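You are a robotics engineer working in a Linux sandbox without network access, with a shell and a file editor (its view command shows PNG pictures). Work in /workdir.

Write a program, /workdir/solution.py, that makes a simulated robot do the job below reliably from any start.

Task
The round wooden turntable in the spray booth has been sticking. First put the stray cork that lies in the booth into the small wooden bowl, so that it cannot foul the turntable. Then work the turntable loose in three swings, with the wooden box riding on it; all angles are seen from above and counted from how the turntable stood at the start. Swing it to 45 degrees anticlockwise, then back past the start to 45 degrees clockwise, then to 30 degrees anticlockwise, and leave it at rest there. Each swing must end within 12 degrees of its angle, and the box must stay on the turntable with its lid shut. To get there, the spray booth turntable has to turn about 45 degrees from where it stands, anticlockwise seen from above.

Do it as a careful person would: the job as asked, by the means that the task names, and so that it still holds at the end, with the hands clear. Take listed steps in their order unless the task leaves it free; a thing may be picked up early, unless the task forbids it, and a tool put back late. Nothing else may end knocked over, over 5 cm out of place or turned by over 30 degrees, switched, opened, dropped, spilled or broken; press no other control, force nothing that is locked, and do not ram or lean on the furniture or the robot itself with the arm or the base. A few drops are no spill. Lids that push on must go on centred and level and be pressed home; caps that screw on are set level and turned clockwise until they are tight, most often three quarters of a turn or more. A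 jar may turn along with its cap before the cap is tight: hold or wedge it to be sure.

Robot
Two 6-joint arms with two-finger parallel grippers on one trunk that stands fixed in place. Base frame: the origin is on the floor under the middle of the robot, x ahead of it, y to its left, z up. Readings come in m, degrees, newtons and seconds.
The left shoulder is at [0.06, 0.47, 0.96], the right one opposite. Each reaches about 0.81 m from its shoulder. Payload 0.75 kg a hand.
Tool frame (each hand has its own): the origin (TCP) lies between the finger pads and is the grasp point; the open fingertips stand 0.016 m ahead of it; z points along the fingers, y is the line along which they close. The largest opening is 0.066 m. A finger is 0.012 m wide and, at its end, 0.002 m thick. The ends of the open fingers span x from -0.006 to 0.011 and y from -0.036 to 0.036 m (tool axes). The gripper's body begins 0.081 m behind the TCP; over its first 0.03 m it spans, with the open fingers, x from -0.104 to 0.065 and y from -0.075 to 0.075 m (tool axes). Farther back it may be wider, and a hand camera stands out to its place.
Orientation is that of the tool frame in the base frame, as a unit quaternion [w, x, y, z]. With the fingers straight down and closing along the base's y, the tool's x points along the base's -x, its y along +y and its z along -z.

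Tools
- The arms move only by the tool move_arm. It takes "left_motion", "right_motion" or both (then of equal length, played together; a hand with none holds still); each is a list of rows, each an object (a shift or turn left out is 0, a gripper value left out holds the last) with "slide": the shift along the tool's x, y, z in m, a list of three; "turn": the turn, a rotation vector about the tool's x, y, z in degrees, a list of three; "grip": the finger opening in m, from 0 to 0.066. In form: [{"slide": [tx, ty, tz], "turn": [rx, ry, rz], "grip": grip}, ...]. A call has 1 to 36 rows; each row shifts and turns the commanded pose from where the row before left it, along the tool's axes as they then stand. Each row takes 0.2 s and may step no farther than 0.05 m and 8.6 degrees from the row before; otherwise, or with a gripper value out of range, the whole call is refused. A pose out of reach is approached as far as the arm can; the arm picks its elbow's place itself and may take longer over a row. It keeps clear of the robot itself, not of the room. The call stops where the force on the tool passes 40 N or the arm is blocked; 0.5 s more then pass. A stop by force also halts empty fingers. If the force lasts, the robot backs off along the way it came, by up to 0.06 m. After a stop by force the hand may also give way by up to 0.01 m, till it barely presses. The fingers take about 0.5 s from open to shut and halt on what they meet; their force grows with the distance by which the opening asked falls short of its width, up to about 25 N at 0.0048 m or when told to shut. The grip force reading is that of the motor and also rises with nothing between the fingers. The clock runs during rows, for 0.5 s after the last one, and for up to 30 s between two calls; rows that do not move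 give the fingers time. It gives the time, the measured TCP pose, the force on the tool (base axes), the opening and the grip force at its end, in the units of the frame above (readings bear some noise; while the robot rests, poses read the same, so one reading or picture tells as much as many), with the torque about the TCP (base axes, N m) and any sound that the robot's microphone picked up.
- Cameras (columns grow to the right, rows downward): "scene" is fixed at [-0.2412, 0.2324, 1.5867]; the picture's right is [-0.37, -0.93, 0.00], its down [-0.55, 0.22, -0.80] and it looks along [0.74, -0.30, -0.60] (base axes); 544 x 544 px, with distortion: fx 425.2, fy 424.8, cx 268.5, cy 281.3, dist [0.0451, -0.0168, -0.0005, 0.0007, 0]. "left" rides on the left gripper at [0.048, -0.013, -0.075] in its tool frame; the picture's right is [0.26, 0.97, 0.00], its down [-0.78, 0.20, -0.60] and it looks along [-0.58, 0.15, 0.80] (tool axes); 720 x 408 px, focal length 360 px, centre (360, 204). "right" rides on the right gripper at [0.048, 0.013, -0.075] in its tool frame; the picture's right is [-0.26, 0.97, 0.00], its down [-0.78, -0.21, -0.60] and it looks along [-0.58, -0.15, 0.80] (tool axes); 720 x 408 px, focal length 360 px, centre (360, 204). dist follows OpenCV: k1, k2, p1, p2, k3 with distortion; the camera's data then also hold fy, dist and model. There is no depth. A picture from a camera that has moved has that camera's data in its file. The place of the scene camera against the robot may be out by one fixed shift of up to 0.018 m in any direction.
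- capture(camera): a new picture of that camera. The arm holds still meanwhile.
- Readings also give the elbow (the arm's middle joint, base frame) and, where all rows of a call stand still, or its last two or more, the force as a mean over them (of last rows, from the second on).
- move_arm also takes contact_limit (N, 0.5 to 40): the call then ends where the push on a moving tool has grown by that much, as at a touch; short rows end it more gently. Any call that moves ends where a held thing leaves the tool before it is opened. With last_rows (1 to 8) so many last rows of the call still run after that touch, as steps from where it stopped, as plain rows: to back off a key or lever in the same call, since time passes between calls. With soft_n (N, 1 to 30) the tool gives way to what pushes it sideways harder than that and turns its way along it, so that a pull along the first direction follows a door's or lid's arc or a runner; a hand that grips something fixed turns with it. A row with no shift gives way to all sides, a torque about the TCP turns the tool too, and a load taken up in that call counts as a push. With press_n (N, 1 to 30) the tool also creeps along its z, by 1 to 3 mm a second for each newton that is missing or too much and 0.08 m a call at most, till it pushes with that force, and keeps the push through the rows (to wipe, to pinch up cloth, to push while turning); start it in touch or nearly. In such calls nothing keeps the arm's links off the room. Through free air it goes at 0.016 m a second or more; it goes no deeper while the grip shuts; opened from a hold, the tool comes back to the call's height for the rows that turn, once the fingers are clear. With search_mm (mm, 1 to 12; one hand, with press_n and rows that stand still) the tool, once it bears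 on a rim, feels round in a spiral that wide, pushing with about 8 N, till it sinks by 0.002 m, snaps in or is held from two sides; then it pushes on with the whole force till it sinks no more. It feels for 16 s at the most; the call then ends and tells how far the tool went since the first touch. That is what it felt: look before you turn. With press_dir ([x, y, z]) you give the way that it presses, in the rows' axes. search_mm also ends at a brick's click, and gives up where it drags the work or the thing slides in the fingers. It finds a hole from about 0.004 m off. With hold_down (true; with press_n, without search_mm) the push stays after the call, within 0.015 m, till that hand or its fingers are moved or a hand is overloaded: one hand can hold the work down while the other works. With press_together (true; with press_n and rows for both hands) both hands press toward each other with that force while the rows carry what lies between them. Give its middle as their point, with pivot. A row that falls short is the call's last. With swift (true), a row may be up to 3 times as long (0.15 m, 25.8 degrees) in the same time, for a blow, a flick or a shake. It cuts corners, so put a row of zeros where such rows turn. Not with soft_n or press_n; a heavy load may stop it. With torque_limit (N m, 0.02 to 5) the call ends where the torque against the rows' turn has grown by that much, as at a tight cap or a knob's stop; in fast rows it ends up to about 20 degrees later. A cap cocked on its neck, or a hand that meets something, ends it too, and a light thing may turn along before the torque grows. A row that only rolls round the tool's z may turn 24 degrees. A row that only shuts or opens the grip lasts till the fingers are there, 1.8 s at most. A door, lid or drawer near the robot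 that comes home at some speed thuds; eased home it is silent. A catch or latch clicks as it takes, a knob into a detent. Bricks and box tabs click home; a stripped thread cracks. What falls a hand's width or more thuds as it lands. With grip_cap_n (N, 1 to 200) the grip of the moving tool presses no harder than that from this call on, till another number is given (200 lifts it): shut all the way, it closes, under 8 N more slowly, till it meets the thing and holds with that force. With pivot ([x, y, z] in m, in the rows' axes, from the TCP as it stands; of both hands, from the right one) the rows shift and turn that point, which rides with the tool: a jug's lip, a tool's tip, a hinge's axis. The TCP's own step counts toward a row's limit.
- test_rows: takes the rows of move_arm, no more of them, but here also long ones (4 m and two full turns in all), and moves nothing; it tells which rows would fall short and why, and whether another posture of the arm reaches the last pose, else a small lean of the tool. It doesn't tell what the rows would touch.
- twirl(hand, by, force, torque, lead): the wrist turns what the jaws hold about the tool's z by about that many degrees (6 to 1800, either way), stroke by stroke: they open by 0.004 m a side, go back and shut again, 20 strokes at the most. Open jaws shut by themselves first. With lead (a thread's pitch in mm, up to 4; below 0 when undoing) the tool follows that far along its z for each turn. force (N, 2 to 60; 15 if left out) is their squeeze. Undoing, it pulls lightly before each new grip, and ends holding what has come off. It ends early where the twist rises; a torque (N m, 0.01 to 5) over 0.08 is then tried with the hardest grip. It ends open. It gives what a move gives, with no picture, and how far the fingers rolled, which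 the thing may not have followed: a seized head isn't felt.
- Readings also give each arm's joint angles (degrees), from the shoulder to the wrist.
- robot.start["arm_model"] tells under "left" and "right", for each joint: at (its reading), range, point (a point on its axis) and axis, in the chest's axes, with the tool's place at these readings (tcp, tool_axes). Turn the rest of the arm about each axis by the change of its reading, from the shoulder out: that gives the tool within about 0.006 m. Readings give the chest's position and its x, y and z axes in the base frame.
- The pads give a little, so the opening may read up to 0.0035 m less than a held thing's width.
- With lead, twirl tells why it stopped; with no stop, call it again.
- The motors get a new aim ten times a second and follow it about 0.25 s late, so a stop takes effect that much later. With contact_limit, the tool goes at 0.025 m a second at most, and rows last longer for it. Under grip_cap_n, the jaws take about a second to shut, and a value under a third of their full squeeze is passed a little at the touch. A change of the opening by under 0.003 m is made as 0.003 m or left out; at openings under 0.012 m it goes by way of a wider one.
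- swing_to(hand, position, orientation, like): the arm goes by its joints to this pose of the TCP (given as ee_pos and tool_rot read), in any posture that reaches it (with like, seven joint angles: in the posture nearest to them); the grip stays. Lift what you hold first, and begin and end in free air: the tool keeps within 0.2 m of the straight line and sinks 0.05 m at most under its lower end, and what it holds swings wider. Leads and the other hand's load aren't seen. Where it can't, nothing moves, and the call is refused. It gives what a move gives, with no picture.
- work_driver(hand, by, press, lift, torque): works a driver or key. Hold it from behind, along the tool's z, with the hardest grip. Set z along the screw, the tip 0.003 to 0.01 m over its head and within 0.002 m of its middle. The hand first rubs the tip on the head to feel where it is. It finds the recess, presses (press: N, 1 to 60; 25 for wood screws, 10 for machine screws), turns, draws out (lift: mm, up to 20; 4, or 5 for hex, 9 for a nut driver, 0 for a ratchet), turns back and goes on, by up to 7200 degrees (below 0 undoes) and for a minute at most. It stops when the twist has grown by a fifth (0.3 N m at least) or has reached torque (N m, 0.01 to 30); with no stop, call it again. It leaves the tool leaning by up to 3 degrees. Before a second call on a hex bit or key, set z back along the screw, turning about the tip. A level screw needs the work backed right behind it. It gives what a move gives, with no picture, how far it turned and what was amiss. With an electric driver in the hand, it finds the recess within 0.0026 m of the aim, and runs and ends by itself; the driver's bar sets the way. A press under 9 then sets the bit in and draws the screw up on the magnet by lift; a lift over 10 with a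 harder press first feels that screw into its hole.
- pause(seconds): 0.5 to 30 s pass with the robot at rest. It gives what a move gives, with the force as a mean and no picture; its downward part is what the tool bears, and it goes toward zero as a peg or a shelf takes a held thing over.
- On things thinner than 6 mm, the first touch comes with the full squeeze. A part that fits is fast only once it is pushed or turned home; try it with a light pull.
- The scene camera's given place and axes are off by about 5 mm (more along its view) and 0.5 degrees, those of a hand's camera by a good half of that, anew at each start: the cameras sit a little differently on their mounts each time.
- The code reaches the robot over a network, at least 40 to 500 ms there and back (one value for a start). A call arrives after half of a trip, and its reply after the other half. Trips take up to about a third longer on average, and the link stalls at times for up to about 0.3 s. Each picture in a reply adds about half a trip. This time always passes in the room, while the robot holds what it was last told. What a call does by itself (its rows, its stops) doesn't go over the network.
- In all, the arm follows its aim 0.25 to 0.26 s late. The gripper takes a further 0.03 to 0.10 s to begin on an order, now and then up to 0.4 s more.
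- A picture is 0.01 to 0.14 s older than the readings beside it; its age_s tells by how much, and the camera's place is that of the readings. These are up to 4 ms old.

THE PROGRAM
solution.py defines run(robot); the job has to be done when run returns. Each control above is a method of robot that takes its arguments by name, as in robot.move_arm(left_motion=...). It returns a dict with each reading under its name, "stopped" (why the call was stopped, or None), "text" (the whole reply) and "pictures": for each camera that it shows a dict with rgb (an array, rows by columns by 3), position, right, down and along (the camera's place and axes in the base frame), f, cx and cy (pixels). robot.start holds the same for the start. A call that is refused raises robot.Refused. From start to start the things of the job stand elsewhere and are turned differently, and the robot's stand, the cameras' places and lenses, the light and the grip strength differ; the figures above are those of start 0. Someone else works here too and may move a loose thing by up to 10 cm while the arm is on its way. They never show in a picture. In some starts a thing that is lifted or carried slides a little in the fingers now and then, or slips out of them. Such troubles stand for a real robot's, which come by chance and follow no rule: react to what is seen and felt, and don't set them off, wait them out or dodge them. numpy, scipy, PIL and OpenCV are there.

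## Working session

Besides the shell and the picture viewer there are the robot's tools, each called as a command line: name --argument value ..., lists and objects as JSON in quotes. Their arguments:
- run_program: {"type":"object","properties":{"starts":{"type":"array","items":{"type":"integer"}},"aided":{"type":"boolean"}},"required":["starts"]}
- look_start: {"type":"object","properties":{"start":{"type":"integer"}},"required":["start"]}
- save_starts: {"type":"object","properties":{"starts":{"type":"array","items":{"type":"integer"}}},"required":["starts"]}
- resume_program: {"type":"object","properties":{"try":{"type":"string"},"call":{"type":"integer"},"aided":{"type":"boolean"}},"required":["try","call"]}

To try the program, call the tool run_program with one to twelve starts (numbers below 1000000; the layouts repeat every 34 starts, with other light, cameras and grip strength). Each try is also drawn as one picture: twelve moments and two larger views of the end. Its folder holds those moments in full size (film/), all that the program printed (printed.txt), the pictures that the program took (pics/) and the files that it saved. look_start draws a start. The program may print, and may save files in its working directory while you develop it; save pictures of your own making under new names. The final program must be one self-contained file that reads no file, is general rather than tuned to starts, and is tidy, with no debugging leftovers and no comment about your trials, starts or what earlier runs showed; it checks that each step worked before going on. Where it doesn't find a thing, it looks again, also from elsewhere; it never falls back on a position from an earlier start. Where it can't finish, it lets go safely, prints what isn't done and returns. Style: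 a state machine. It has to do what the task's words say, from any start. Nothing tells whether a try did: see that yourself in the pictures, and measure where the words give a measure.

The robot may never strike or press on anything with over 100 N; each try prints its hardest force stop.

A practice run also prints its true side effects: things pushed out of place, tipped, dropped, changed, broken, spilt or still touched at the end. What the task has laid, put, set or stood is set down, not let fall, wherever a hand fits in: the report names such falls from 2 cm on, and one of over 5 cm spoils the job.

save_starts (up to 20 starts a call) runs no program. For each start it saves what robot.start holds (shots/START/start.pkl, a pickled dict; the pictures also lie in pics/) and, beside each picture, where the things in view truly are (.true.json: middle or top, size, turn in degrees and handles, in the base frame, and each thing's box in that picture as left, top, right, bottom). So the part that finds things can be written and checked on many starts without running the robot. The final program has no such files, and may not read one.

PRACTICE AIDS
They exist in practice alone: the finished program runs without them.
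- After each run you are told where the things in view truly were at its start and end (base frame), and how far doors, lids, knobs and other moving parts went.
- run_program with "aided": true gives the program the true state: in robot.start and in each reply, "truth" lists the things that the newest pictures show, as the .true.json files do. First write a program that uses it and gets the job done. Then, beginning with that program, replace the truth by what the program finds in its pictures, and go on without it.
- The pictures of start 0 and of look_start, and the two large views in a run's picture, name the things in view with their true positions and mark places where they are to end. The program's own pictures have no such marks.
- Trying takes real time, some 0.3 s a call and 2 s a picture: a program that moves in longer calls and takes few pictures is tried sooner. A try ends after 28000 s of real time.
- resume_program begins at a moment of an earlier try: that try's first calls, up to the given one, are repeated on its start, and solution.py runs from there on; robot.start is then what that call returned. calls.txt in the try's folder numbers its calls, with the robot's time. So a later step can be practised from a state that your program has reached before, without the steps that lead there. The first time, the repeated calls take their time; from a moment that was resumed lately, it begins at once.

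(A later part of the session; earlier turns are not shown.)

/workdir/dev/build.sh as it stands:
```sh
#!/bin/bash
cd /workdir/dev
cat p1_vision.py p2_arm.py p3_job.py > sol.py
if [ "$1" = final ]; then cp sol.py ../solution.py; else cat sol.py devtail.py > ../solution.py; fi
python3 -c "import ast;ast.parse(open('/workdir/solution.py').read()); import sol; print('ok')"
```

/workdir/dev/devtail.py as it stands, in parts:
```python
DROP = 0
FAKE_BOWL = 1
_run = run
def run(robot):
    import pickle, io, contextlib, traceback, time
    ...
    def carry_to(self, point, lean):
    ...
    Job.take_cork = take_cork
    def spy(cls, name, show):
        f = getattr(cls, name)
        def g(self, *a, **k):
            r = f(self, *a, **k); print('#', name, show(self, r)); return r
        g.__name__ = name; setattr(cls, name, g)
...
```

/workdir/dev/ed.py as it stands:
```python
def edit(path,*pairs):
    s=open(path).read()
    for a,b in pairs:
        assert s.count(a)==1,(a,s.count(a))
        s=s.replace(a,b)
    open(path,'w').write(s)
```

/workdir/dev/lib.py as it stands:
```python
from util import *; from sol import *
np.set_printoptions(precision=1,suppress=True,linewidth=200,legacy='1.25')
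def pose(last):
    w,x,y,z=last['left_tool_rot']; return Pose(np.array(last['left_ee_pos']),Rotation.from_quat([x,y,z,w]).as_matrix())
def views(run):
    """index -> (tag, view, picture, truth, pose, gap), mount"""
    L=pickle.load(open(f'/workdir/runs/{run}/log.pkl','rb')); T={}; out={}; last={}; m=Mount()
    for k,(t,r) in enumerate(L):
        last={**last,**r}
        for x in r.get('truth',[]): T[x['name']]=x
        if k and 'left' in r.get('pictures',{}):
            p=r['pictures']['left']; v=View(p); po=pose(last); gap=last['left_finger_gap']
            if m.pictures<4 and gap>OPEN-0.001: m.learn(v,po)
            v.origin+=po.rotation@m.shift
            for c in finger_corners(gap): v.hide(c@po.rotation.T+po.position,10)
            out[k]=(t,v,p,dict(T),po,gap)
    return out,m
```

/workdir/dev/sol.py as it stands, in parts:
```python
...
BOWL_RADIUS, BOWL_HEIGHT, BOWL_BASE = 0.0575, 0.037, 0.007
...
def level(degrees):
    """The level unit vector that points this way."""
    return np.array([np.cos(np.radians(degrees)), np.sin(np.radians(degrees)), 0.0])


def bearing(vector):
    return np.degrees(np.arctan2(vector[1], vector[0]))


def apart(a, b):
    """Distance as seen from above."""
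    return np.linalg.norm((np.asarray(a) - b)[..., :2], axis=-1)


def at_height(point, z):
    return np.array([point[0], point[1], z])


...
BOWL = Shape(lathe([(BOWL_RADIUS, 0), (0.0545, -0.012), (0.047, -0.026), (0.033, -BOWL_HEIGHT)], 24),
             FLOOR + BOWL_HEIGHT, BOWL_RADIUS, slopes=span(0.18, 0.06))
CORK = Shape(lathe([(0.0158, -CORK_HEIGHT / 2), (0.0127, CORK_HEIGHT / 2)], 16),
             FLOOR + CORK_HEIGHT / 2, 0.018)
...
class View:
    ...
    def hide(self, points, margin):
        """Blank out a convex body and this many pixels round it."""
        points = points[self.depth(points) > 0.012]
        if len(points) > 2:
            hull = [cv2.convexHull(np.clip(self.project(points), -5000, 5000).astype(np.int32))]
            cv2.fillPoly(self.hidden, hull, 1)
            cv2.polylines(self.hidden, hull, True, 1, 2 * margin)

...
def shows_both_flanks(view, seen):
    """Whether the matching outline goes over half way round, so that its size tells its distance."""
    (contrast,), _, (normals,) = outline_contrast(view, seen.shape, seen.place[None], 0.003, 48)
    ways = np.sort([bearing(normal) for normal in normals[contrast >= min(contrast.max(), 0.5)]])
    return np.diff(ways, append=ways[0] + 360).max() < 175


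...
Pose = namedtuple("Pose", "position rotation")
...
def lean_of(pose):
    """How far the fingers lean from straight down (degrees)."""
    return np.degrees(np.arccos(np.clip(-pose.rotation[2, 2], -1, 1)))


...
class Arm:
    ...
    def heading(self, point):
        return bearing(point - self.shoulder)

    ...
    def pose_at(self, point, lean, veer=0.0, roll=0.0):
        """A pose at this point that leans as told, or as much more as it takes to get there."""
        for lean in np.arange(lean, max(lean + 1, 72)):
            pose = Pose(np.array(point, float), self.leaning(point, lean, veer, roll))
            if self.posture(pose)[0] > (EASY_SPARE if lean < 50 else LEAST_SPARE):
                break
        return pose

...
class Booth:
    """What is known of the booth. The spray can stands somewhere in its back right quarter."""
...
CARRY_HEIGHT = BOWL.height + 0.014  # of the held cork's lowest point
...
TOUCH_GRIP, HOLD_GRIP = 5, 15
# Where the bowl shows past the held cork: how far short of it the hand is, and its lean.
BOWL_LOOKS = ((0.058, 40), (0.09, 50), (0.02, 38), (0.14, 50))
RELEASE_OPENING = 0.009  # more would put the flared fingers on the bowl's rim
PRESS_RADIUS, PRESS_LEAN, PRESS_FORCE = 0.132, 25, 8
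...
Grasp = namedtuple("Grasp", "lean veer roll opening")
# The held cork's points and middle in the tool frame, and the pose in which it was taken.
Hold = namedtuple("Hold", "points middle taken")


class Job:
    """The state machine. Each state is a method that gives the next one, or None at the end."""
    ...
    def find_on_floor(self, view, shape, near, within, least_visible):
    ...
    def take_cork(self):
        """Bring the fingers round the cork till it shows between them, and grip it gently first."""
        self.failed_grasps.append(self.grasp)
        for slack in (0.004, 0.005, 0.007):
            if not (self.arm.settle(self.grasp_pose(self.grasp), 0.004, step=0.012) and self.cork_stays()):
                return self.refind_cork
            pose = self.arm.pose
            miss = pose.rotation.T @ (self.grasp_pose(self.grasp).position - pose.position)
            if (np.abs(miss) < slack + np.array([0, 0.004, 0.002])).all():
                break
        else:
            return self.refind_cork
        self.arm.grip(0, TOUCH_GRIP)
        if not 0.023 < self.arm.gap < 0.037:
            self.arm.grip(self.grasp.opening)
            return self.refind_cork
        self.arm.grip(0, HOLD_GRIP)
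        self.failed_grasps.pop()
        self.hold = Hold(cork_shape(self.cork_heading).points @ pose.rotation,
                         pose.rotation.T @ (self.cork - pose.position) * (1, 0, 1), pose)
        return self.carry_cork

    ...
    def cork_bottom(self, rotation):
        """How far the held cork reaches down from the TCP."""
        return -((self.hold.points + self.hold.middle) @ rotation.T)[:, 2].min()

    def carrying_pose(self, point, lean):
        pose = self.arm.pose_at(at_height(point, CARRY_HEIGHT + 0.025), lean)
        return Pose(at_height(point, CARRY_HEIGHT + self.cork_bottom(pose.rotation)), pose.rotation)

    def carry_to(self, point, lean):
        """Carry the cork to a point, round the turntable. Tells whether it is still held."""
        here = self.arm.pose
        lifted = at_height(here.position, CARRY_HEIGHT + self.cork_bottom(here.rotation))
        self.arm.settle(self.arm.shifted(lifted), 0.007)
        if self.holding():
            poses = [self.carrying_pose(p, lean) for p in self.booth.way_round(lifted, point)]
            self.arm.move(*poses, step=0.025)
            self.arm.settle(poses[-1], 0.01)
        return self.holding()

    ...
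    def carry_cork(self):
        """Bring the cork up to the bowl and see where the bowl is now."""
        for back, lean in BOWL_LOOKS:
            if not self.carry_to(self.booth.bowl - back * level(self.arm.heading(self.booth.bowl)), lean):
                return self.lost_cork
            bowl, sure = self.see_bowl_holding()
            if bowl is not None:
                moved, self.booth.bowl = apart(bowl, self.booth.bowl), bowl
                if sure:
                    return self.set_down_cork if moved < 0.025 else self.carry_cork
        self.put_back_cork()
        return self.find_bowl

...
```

```bash
cd /workdir && sed -n '20,135p' runs/022_start138/trace.txt | grep -v "^#   err" | sed 's/look_at\/look\/picture//; s/array//g' | cut -c1-185
```

```text
13 move find_bowl/see_bowl/look_at/travel [0.4834, 0.0184, 1.0028] F [-18.9, 18.6, -5.3] 0.066  t 29.7
14 cap find_bowl/see_bowl/ | cork [0.58, 0.046, 0.887] 0 bowl [0.577, -0.079, 0.891] tt 0.0
# see_bowl (False, ([ 0.5749, -0.0812,  0.909 ]))
15 move find_cork/survey/travel [0.2812, 0.2828, 1.173] F [9.4, -9.7, 8.9] 0.066  t 35.2
16 cap find_cork/survey/look/picture | cork [0.58, 0.046, 0.887] 0 bowl [0.577, -0.079, 0.891] tt 0.0
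17 move find_cork/see_cork/look_at/travel [0.5245, 0.0892, 0.9859] F [-20.7, 15.1, -6.0] 0.066  t 40.8
18 cap find_cork/see_cork/ | cork [0.58, 0.046, 0.887] 0 bowl [0.577, -0.079, 0.891] tt 0.0
# note_cork (True, ([0.5818, 0.0396, 0.8915]), None, 'tool', ([-0.0384,  0.0127,  0.1141]))
# plan_grasp (Grasp(lean=30.0, veer=0.0, roll=0.0, opening=0.066), 0.034, 0.006)
19 move reach_for_cork/travel [0.5301, 0.0817, 0.944] F [20.0, -16.3, -0.2] 0.066  t 43.5
20 move reach_for_cork/travel/settle [0.5312, 0.0804, 0.9499] F [0.7, -3.1, -6.6] 0.066  t 44.7
21 cap reach_for_cork/bowl_stays/look_from_afar | cork [0.58, 0.046, 0.887] 0 bowl [0.577, -0.079, 0.891] tt 0.0
22 cap reach_for_cork/cork_stays/look/picture | cork [0.58, 0.046, 0.887] 0 bowl [0.577, -0.079, 0.891] tt 0.0
# note_cork (True, ([0.5817, 0.0419, 0.893 ]), None, 'tool', ([-0.0268,  0.0021,  0.0809]))
23 move reach_for_cork/settle [0.5596, 0.0613, 0.9432] F [-20.7, 15.3, -3.9] 0.066  t 47.5
24 move reach_for_cork/settle [0.5624, 0.0601, 0.9367] F [-16.6, 14.3, -1.5] 0.066  t 48.7
25 cap reach_for_cork/bowl_stays/look_from_afar | cork [0.58, 0.046, 0.887] 0 bowl [0.577, -0.079, 0.891] tt 0.0
26 cap reach_for_cork/cork_stays/look/picture | cork [0.58, 0.046, 0.887] 0 bowl [0.577, -0.079, 0.891] tt 0.0
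# note_cork (True, ([0.5815, 0.0413, 0.8917]), None, 'tool', ([-0.0003, -0.0025,  0.0523]))
27 move take_cork/take_cork/settle [0.5765, 0.0415, 0.9009] F [-23.7, 20.4, -2.4] 0.066  t 51.9
28 cap take_cork/take_cork/cork_stays/look/picture | cork [0.58, 0.046, 0.887] 0 bowl [0.577, -0.079, 0.891] tt 0.0
# note_cork (True, ([0.5809, 0.0423, 0.8911]), None, 'tool', ([0.0023, 0.0034, 0.0099]))
29 move take_cork/take_cork/grip [0.576, 0.0399, 0.9] F [-23.3, 19.4, -0.4] 0.0291  t 56.3
30 move take_cork/take_cork/grip [0.5769, 0.039, 0.8996] F [12.3, -9.6, 6.2] 0.0286  t 57.8
fake bowl offset [-0.016  0.082  0.   ]
31 move carry_cork/carry_to/carry_to/settle [0.5756, 0.0393, 0.9389] F [26.6, -23.2, 2.4] 0.0286  t 59.5
32 move carry_cork/carry_to/carry_to/settle [0.5777, 0.0394, 0.946] F [2.2, -2.3, -8.4] 0.0286  t 60.7
33 move carry_cork/carry_to/carry_to [0.5173, 0.0432, 0.9544] F [18.0, -15.4, -0.2] 0.0286  t 62.5
34 cap carry_cork/see_bowl_holding/picture | cork [0.518, 0.045, 0.941] 11 bowl [0.577, -0.079, 0.891] tt 0.0
# see_bowl_holding ((False, 0.071), ([ 0.5761, -0.0676,  0.9135]), ([0.0033, 0.0002, 0.0074]))
35 move carry_cork/carry_to/carry_to [0.5138, -0.0022, 0.9551] F [-13.6, 14.8, -0.4] 0.0286  t 64.7
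36 cap carry_cork/see_bowl_holding/picture | cork [0.517, -0.004, 0.942] 20 bowl [0.577, -0.079, 0.891] tt 0.0
# see_bowl_holding ((False, 0.031), ([ 0.5852, -0.0972,  0.9124]), ([ 0.0016, -0.0001,  0.0091]))
37 move carry_cork/carry_to/carry_to [0.572, -0.083, 0.9496] F [-20.7, 23.3, -0.6] 0.0286  t 67.6
38 cap carry_cork/see_bowl_holding/picture | cork [0.576, -0.086, 0.936] 30 bowl [0.577, -0.079, 0.891] tt 0.0
# see_bowl_holding ((False, 0.031), ([ 0.5591, -0.0796,  0.918 ]), ([0.0018, 0.0002, 0.0096]))
39 move carry_cork/carry_to/carry_to [0.4655, 0.0237, 0.9477] F [13.0, -14.4, -2.5] 0.0286  t 70.7
40 cap carry_cork/see_bowl_holding/picture | cork [0.467, 0.024, 0.933] 20 bowl [0.537, -0.048, 0.891] tt 0.0
# see_bowl_holding ((False, 0.087), ([ 0.5119, -0.0067,  0.918 ]), ([0.0038, 0.0001, 0.0072]))
41 move carry_cork/put_back_cork/carry_to/carry_to [0.5776, 0.0407, 0.9518] F [-20.5, 17.0, -3.6] 0.0283  t 73.8
42 move carry_cork/put_back_cork/settle [0.5735, 0.0416, 0.8999] F [-22.5, 20.0, -1.1] 0.0283  t 76.0
43 move carry_cork/put_back_cork/let_go/grip [0.5739, 0.0414, 0.9002] F [-15.9, 14.8, -0.2] 0.0374  t 77.1
44 move carry_cork/put_back_cork/let_go [0.5567, 0.0536, 0.9342] F [17.0, -14.7, -2.3] 0.0374  t 79.3
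45 move find_bowl/survey/travel/rise [0.5363, 0.0717, 1.0655] F [0.5, -1.2, -7.2] 0.0374  t 81.9
46 move find_bowl/survey/travel [0.278, 0.2874, 1.1731] F [11.8, -8.4, 10.1] 0.0374  t 86.5
47 move find_bowl/survey/open_hand/grip [0.2767, 0.2886, 1.1729] F [6.5, -2.5, 0.6] 0.066  t 87.7
48 cap find_bowl/survey/look/picture | cork [0.574, 0.044, 0.887] 0 bowl [0.537, -0.048, 0.891] tt 0.0
49 move find_bowl/see_bowl/look_at/travel [0.4481, 0.0509, 1.0089] F [-15.8, 15.9, -5.3] 0.066  t 93.0
50 cap find_bowl/see_bowl/ | cork [0.574, 0.044, 0.887] 0 bowl [0.537, -0.048, 0.891] tt 0.0
# see_bowl (False, ([ 0.5346, -0.0494,  0.909 ]))
51 move find_cork/survey/travel [0.2806, 0.2837, 1.1721] F [9.0, -9.4, 9.6] 0.066  t 98.0
52 cap find_cork/survey/look/picture | cork [0.574, 0.044, 0.887] 0 bowl [0.537, -0.048, 0.891] tt 0.0
53 move find_cork/see_cork/look_at/travel [0.5211, 0.086, 0.9857] F [-21.4, 15.7, -7.6] 0.066  t 103.4
54 cap find_cork/see_cork/ | cork [0.574, 0.044, 0.887] 0 bowl [0.537, -0.048, 0.891] tt 0.0
# note_cork (True, ([0.5757, 0.0369, 0.8908]), None, 'tool', ([-0.0363,  0.0111,  0.1139]))
# plan_grasp (Grasp(lean=38.0, veer=-30.0, roll=0.0, opening=0.066), 0.017, 0.005)
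55 move reach_for_cork/travel [0.5465, 0.1062, 0.9349] F [8.3, -3.8, 4.5] 0.066  t 106.4
56 move reach_for_cork/travel/settle [0.5485, 0.1029, 0.942] F [-7.3, 4.6, -6.6] 0.066  t 107.6
57 cap reach_for_cork/bowl_stays/look_from_afar | cork [0.574, 0.044, 0.887] 0 bowl [0.537, -0.048, 0.891] tt 0.0
58 cap reach_for_cork/cork_stays/look/picture | cork [0.574, 0.044, 0.887] 0 bowl [0.537, -0.048, 0.891] tt 0.0
# note_cork (True, ([0.5764, 0.041 , 0.8943]), None, 'tool', ([-0.0239,  0.0053,  0.0793]))
59 move reach_for_cork/settle [0.5644, 0.0706, 0.94] F [-20.2, 13.3, -2.1] 0.066  t 110.5
60 move reach_for_cork/settle [0.563, 0.0718, 0.9283] F [-20.4, 11.8, -1.6] 0.066  t 111.7
61 cap reach_for_cork/bowl_stays/look_from_afar | cork [0.574, 0.044, 0.887] 0 bowl [0.537, -0.048, 0.891] tt 0.0
62 cap reach_for_cork/cork_stays/look/picture | cork [0.574, 0.044, 0.887] 0 bowl [0.537, -0.048, 0.891] tt 0.0
# note_cork (True, ([0.5754, 0.0401, 0.893 ]), None, 'tool', ([-0.0056,  0.0011,  0.0487]))
63 move take_cork/take_cork/settle [0.5773, 0.0454, 0.9067] F [-21.8, 14.7, 0.3] 0.066  t 115.0
64 move take_cork/take_cork/settle [0.573, 0.0458, 0.8989] F [-23.9, 14.9, -1.5] 0.066  t 116.1
65 cap take_cork/take_cork/cork_stays/look/picture | cork [0.574, 0.044, 0.887] 0 bowl [0.537, -0.048, 0.891] tt 0.0
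# note_cork (True, ([0.5747, 0.0409, 0.8927]), None, 'tool', ([-0.0004, -0.    ,  0.0081]))
66 move take_cork/take_cork/grip [0.5722, 0.0441, 0.8979] F [4.7, -3.3, 4.1] 0.0294  t 120.4
67 move take_cork/take_cork/grip [0.5722, 0.0445, 0.8975] F [-19.1, 12.8, -0.1] 0.0291  t 121.9
68 move carry_cork/carry_to/carry_to/settle [0.5736, 0.0459, 0.9385] F [26.5, -16.2, 0.1] 0.0291  t 123.5
69 move carry_cork/carry_to/carry_to [0.4955, -0.0071, 0.9482] F [18.4, -19.7, 0.1] 0.0289  t 126.1
70 cap carry_cork/see_bowl_holding/picture | cork [0.498, -0.007, 0.937] 3 bowl [0.537, -0.048, 0.891] tt 0.0
# see_bowl_holding ((True, 0.0), ([ 0.5349, -0.0494,  0.9179]), ([ 0.0001, -0.    ,  0.0066]))
# plan_release (([ 0.5373, -0.0519,  0.9175]), 45, 'drop', 0.008)
71 move set_down_cork/settle [0.5363, -0.0506, 0.9508] F [-19.1, 21.4, -2.9] 0.0289  t 128.5
72 cap set_down_cork/see_bowl_holding/picture | cork [0.54, -0.052, 0.94] 10 bowl [0.537, -0.048, 0.891] tt 0.0
# see_bowl_holding ((True, 0.006), ([ 0.5397, -0.0525,  0.9138]), ([-0.0009,  0.0005,  0.0077]))
# plan_release (([ 0.5306, -0.0455,  0.9213]), 42, 'drop', 0.012)
73 move set_down_cork/settle [0.5312, -0.0463, 0.9362] F [-20.0, 22.3, -2.7] 0.0289  t 130.7
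74 move set_down_cork/settle [0.5305, -0.0469, 0.9226] F [1.9, -4.0, 6.1] 0.0289  t 132.1
```

```bash
cd /workdir/dev && python3 hv.py 022_start138:34 022_start138:36 022_start138:38 022_start138:40 && python3 - <<'E'
import glob,re,numpy as np
rows=[]
for p in sorted(glob.glob('/workdir/runs/0*/trace.txt')):
    run=p.split('/')[-2]
    if int(run[:3])<13: continue
    tr=open(p).read().splitlines(); bz=None; cz=None; lastz=None
    for i,l in enumerate(tr):
        if l.startswith('# note_cork (True'): cz=float(re.search(r'array\(\[(.*?)\]',l).group(1).split(',')[2])
        m=re.match(r'\d+ move \S+ \[.*?, .*?, (.*?)\]',l)
        if m: lastz=float(m.group(1))
        m=re.match(r'(\d+) cap (\S*see_bowl_holding\S*) \| cork (\[.*?\]) (\S+) bowl (\[.*?\])',l)
        if not m: continue
        c=np.array(eval(m.group(3))); t=np.radians(float(m.group(4)))
        bottom=c[2]-0.015*abs(np.cos(t))-0.0158*abs(np.sin(t))
        second='set_down' in m.group(2)
        a=re.findall(r'array\(\[(.*?)\]',tr[i+1])
        if second and bz: rows.append((run,1000*(bottom-0.909),1000*(bz-0.909),1000*(cz-0.887),1000*(c[2]-0.894)))
        if not second and a: bz=float(a[0].split(',')[2])
A=np.array([r[1:] for r in rows]); print(len(A))
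q=[0,5,25,50,75,95,100]
np.set_printoptions(precision=1,suppress=True)
print('clearance',np.percentile(A[:,0],q)); print('fall',np.percentile(A[:,3],q))
print('bowl dz',np.percentile(A[:,1],q),'cork dz',np.percentile(A[:,2],q))
print(np.corrcoef(A.T).round(2).tolist())
for n,x in (('+bowl',A[:,1]),('+cork',A[:,2]),('+half',A[:,1]/2+A[:,2]/2),('+.6bowl',.6*A[:,1])): print(n,np.percentile(A[:,0]+x,q),(A[:,0]+x).std().round(1),A[:,0].std().round(1))
for r in sorted(rows,key=lambda r:r[1])[:8]: print(r[0],np.array(r[1:]))
E
```

```text
67
clearance [ 1.   6.2  9.9 12.5 13.8 18.3 22.8]
fall [35.  41.3 45.  47.  49.5 54.7 56. ]
bowl dz [-10.8  -5.   -2.4   1.4   4.9   9.    9. ] cork dz [-5.  -3.1 -1.8  0.1  2.1  5.5  6.4]
[[1.0, -0.71, -0.69, 0.95], [-0.71, 1.0, 0.78, -0.73], [-0.69, 0.78, 1.0, -0.76], [0.95, -0.73, -0.76, 1.0]]
+bowl [ 2.6  8.  12.  13.5 15.2 19.1 22.4] 3.5 3.9
+cork [ 6.8  8.6 10.6 12.  13.8 17.3 22.1] 2.8 3.9
+half [ 6.7  8.5 11.3 12.9 14.5 18.4 20.8] 2.7 3.9
+.6bowl [ 6.4  8.2 11.3 12.9 14.5 17.6 20. ] 2.8 3.9
021_start122 [ 1.   9.   5.8 35. ]
020_start69 [ 4.3  9.   4.4 40. ]
017_start6820 [ 4.7  9.   6.1 39. ]
021_start103 [ 6.1  7.5  2.8 42. ]
016_start3401 [ 6.5  8.5  3.  42. ]
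022_start156 [ 6.9  9.   6.4 41. ]
015_start3401 [ 6.9  9.   2.9 42. ]
017_start6805 [ 6.9  3.9  1.  42. ]
```

View /workdir/pics/a.png

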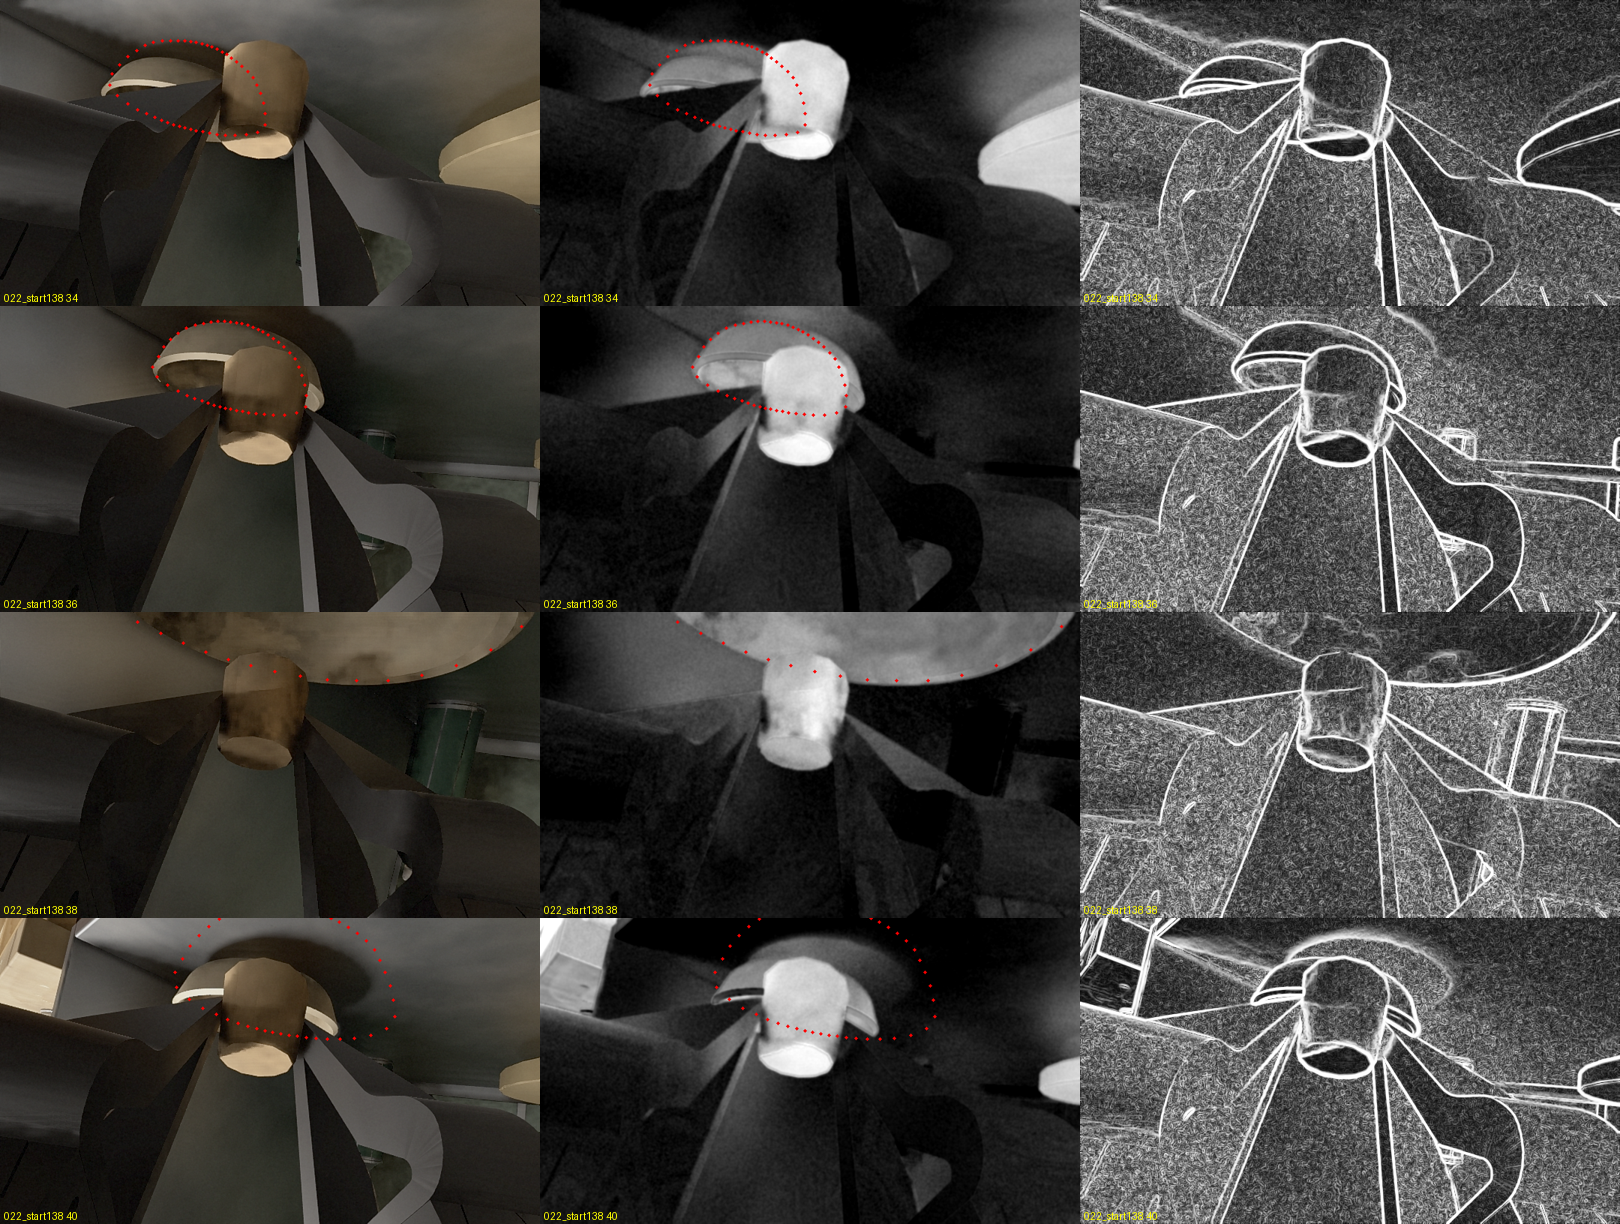

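```bash
cd /workdir/dev && cat > hs10.py <<'E'
import sys,glob,os,re,time
from lib import *
from multiprocessing import Pool
def one(run):
    try: V,m=views(run)
    except Exception as e: return []
    tr=open(f'/workdir/runs/{run}/trace.txt').read().splitlines()
    num=r'-?\d+\.?\d*(?:e-?\d+)?'; out=[]; disc=None; shape=BOWL; rng=np.random.default_rng(1)
    for i,l in enumerate(tr):
        if l.startswith('# see_box') and 'disc' in l: disc=np.array([float(x) for x in re.findall(num,l.split('disc')[-1])][:3])
        mm=re.match(r'(\d+) cap (\S+)',l)
        if not mm or 'see_bowl' not in mm.group(2): continue
        k=int(mm.group(1)); tag=mm.group(2)
        tb=np.array(eval(re.search(r'bowl (\[.*?\])',l).group(1))) if 'bowl [' in l else None
        if tb is None or k not in V: continue
        _,v,p,T,po,gap=V[k]
        j=Job.__new__(Job); j.booth=Booth(); j.booth.disc=disc
        if 'holding' not in tag:
            s=j.find_on_floor(v,BOWL,at_height(tb,BOWL.height),0.12,0.35)
            if s: shape=s.shape
            continue
        a=re.findall(r'array\(\[(.*?)\]',tr[i+1])
        if len(a)<2: continue
        place=po.position+po.rotation@np.array([float(x) for x in a[1].split(',')]); v.hide(CORK.points+place,12); want=place+tb-np.array(T['bottle cork']['centre'])
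        way=level(bearing(po.position-np.array([0.06,0.47,0.96]))); near=at_height(want,BOWL.height)+np.r_[rng.normal(0,0.006,2),0]
        s=j.find_on_floor(v,shape,near,0.03,0.2) or j.find_on_floor(v,BOWL,near,0.12,0.25)
        d=want-po.position
        out.append((run,k,1000*d@way,1000*np.cross(way,d)[2],lean_of(po),1000*apart(s.place,want) if s else np.nan,bool(s and shows_both_flanks(v,s))))
    return out
runs=sorted(os.path.basename(os.path.dirname(p)) for p in glob.glob('/workdir/runs/0*/log.pkl') if int(os.path.basename(os.path.dirname(p))[:3])>=11)
with Pool(2) as P: R=sum(P.map(one,runs),[])
A=np.array([r[2:] for r in R],float)
for lo,hi in ((-50,20),(20,45),(45,55),(55,62),(62,70),(70,85),(85,105),(105,200)):
    B=A[(A[:,0]>=lo)&(A[:,0]<hi)]
    if len(B): print(lo,hi,'n',len(B),'none',np.isnan(B[:,3]).sum(),'med %.1f max %.1f flanks %.2f'%(np.nanmedian(B[:,3]),np.nanmax(B[:,3]),B[:,4].mean()))
for r in R:
    if r[2]>70: print(r[0],r[1],np.array(r[2:],float))
E
python3 hs10.py; grep -A1 "^3[79] move" ../runs/022_start138/trace.txt | cut -c1-140
```

```text
-50 20 n 86 none 3 med 8.3 max 128.4 flanks 0.02
20 45 n 8 none 0 med 3.9 max 12.8 flanks 0.50
45 55 n 25 none 0 med 3.3 max 19.8 flanks 0.96
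55 62 n 34 none 1 med 3.0 max 8.6 flanks 0.88
62 70 n 17 none 0 med 3.0 max 5.6 flanks 0.65
70 85 n 6 none 0 med 4.3 max 9.8 flanks 0.33
85 105 n 11 none 0 med 18.1 max 90.2 flanks 0.00
105 200 n 12 none 7 med 22.7 max 110.0 flanks 0.17
014_start34 30 [123.6 -10.9  37.8   nan   0. ]
014_start34 32 [87.2 -6.1 37.9 18.4  0. ]
014_start37 28 [124.2  -5.1  38.2   nan   0. ]
014_start37 30 [88.3 -2.9 38.3 17.9  0. ]
014_start39 32 [144.2 -42.8  38.2   nan   0. ]
014_start39 34 [107.3 -38.7  37.9   nan   0. ]
014_start39 36 [196.2 -44.8  49.9   nan   0. ]
014_start48 40 [104.1  67.1  38.   17.6   0. ]
015_start3401 58 [74.4 -9.2 37.9  9.5  0. ]
020_start24 33 [86.3  1.8 49.7 22.   0. ]
020_start24 40 [76.6 -6.4 50.4  2.7  1. ]
020_start69 33 [70.9 -8.6 40.   4.2  0. ]
022_start136 32 [101.1  64.1  39.8  14.4   0. ]
022_start136 34 [ 70.1 -22.9  49.7   0.3   1. ]
022_start138 34 [130.  -50.2  40.6  22.7   0. ]
022_start138 36 [101.6  -8.8  50.3  11.7   0. ]
022_start138 40 [103.4   3.5  49.8  51.    0. ]
022_start150 32 [119.7 -43.   39.9  17.3   0. ]
022_start150 34 [99.3 -2.4 49.9 18.1  0. ]
022_start156 32 [129.3  55.7  40.3   nan   0. ]
022_start156 34 [160.3  61.8  50.3 110.    0. ]
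022_start156 36 [91.2 50.2 38.3 17.8  0. ]
022_start156 38 [129.2  -3.   49.7   nan   0. ]
022_start156 107 [76.4  0.9 40.2  4.4  0. ]
022_start156 109 [92.2  2.3 49.5 90.2  0. ]
022_start163 31 [119.2 -56.9  39.7  15.2   1. ]
022_start163 33 [108.8 -20.8  50.   43.7   1. ]
022_start194 33 [75.1 80.9 40.3  9.8  0. ]
022_start194 35 [92.3  9.7 49.4 41.2  0. ]
37 move carry_cork/carry_to/carry_to [0.572, -0.083, 0.9496] F [-20.7, 23.3, -0.6] 0.0286  t 67.6
#   err [ 0.4 -0.5 -0.2] of 99 lean 60 spare 0.018
--
39 move carry_cork/carry_to/carry_to [0.4655, 0.0237, 0.9477] F [13.0, -14.4, -2.5] 0.0286  t 70.7
#   err [ 0.5 -0.4 -2.3] of 151 lean 50 spare 0.141
```

```bash
cd /workdir/dev && python3 - <<'E'
from ed import edit
edit('p3_job.py',
('''# Where the bowl shows past the held cork: how far short of it the hand is, and its lean.
BOWL_LOOKS = ((0.058, 40), (0.09, 50), (0.02, 38), (0.14, 50))
''','''# How far short of the bowl the hand sees it best past the held cork, and where else to try.
BOWL_LOOK, OTHER_BOWL_LOOKS, CARRY_LEAN = 0.054, (0.0, 0.11), 40
'''),
('''# The held cork's points and middle in the tool frame, and the pose in which it was taken.
Hold = namedtuple("Hold", "points middle taken")
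''','''# The held cork's points and middle in the tool frame, the pose in which it was taken, and by how
# much the hand's readings were too high there.
Hold = namedtuple("Hold", "points middle taken height_error")
'''),
('''                         pose.rotation.T @ (self.cork - pose.position) * (1, 0, 1), pose)
''','''                         pose.rotation.T @ (self.cork - pose.position) * (1, 0, 1), pose,
                         np.clip(self.cork[2] - CORK.height, -0.003, 0.008))
'''),
('''    def carrying_pose(self, point, lean):
        pose = self.arm.pose_at(at_height(point, CARRY_HEIGHT + 0.025), lean)
        return Pose(at_height(point, CARRY_HEIGHT + self.cork_bottom(pose.rotation)), pose.rotation)
''','''    def carry_height(self, rotation):
        return CARRY_HEIGHT + self.hold.height_error + self.cork_bottom(rotation)

    def carrying_pose(self, point, lean, higher=0.0):
        rotation = self.arm.pose_at(at_height(point, CARRY_HEIGHT + 0.025), lean).rotation
        return Pose(at_height(point, self.carry_height(rotation) + higher), rotation)
'''),
('''        lifted = at_height(here.position, CARRY_HEIGHT + self.cork_bottom(here.rotation))
''','''        # On the way out of the bowl the cork must not hook its rim.
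        higher = 0.01 if apart(here.position, self.booth.bowl) < BOWL_RADIUS - 0.015 else 0.0
        lifted = at_height(here.position, self.carry_height(here.rotation) + higher)
'''),
('''[self.carrying_pose(p, lean) for p in''','''[self.carrying_pose(p, lean, higher) for p in'''),
('''        for back, lean in BOWL_LOOKS:
            if not self.carry_to(self.booth.bowl - back * level(self.arm.heading(self.booth.bowl)), lean):
                return self.lost_cork
            bowl, sure = self.see_bowl_holding()
            if bowl is not None:
                moved, self.booth.bowl = apart(bowl, self.booth.bowl), bowl
                if sure:
                    return self.set_down_cork if moved < 0.025 else self.carry_cork
''','''        back, others = BOWL_LOOK, list(OTHER_BOWL_LOOKS)
        for _ in range(6):
            if not self.carry_to(self.booth.bowl - back * level(self.arm.heading(self.booth.bowl)), CARRY_LEAN):
                return self.lost_cork
            bowl, sure = self.see_bowl_holding()
            if bowl is not None:
                moved, self.booth.bowl, back = apart(bowl, self.booth.bowl), bowl, BOWL_LOOK
                if sure and moved < 0.025:
                    return self.set_down_cork
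            elif others:
                back = others.pop(0)
            else:
                break
'''))
edit('devtail.py',
('FAKE_BOWL = 1\n','FAKE_BOWL = 1\nFORCE_BACK = 1\n'),
('''    def spy(cls, name, show):''','''    _sbh = Job.see_bowl_holding
    def see_bowl_holding(self):
        r = _sbh(self)
        if FORCE_BACK and self.visits['set_down_cork'] == 1 and apart(self.arm.pose.position, self.booth.bowl) < 0.03: return None, False
        return r
    Job.see_bowl_holding = see_bowl_holding
    def spy(cls, name, show):'''))
E
./build.sh && awk 'length>120' sol.py
```

```text
ok
```

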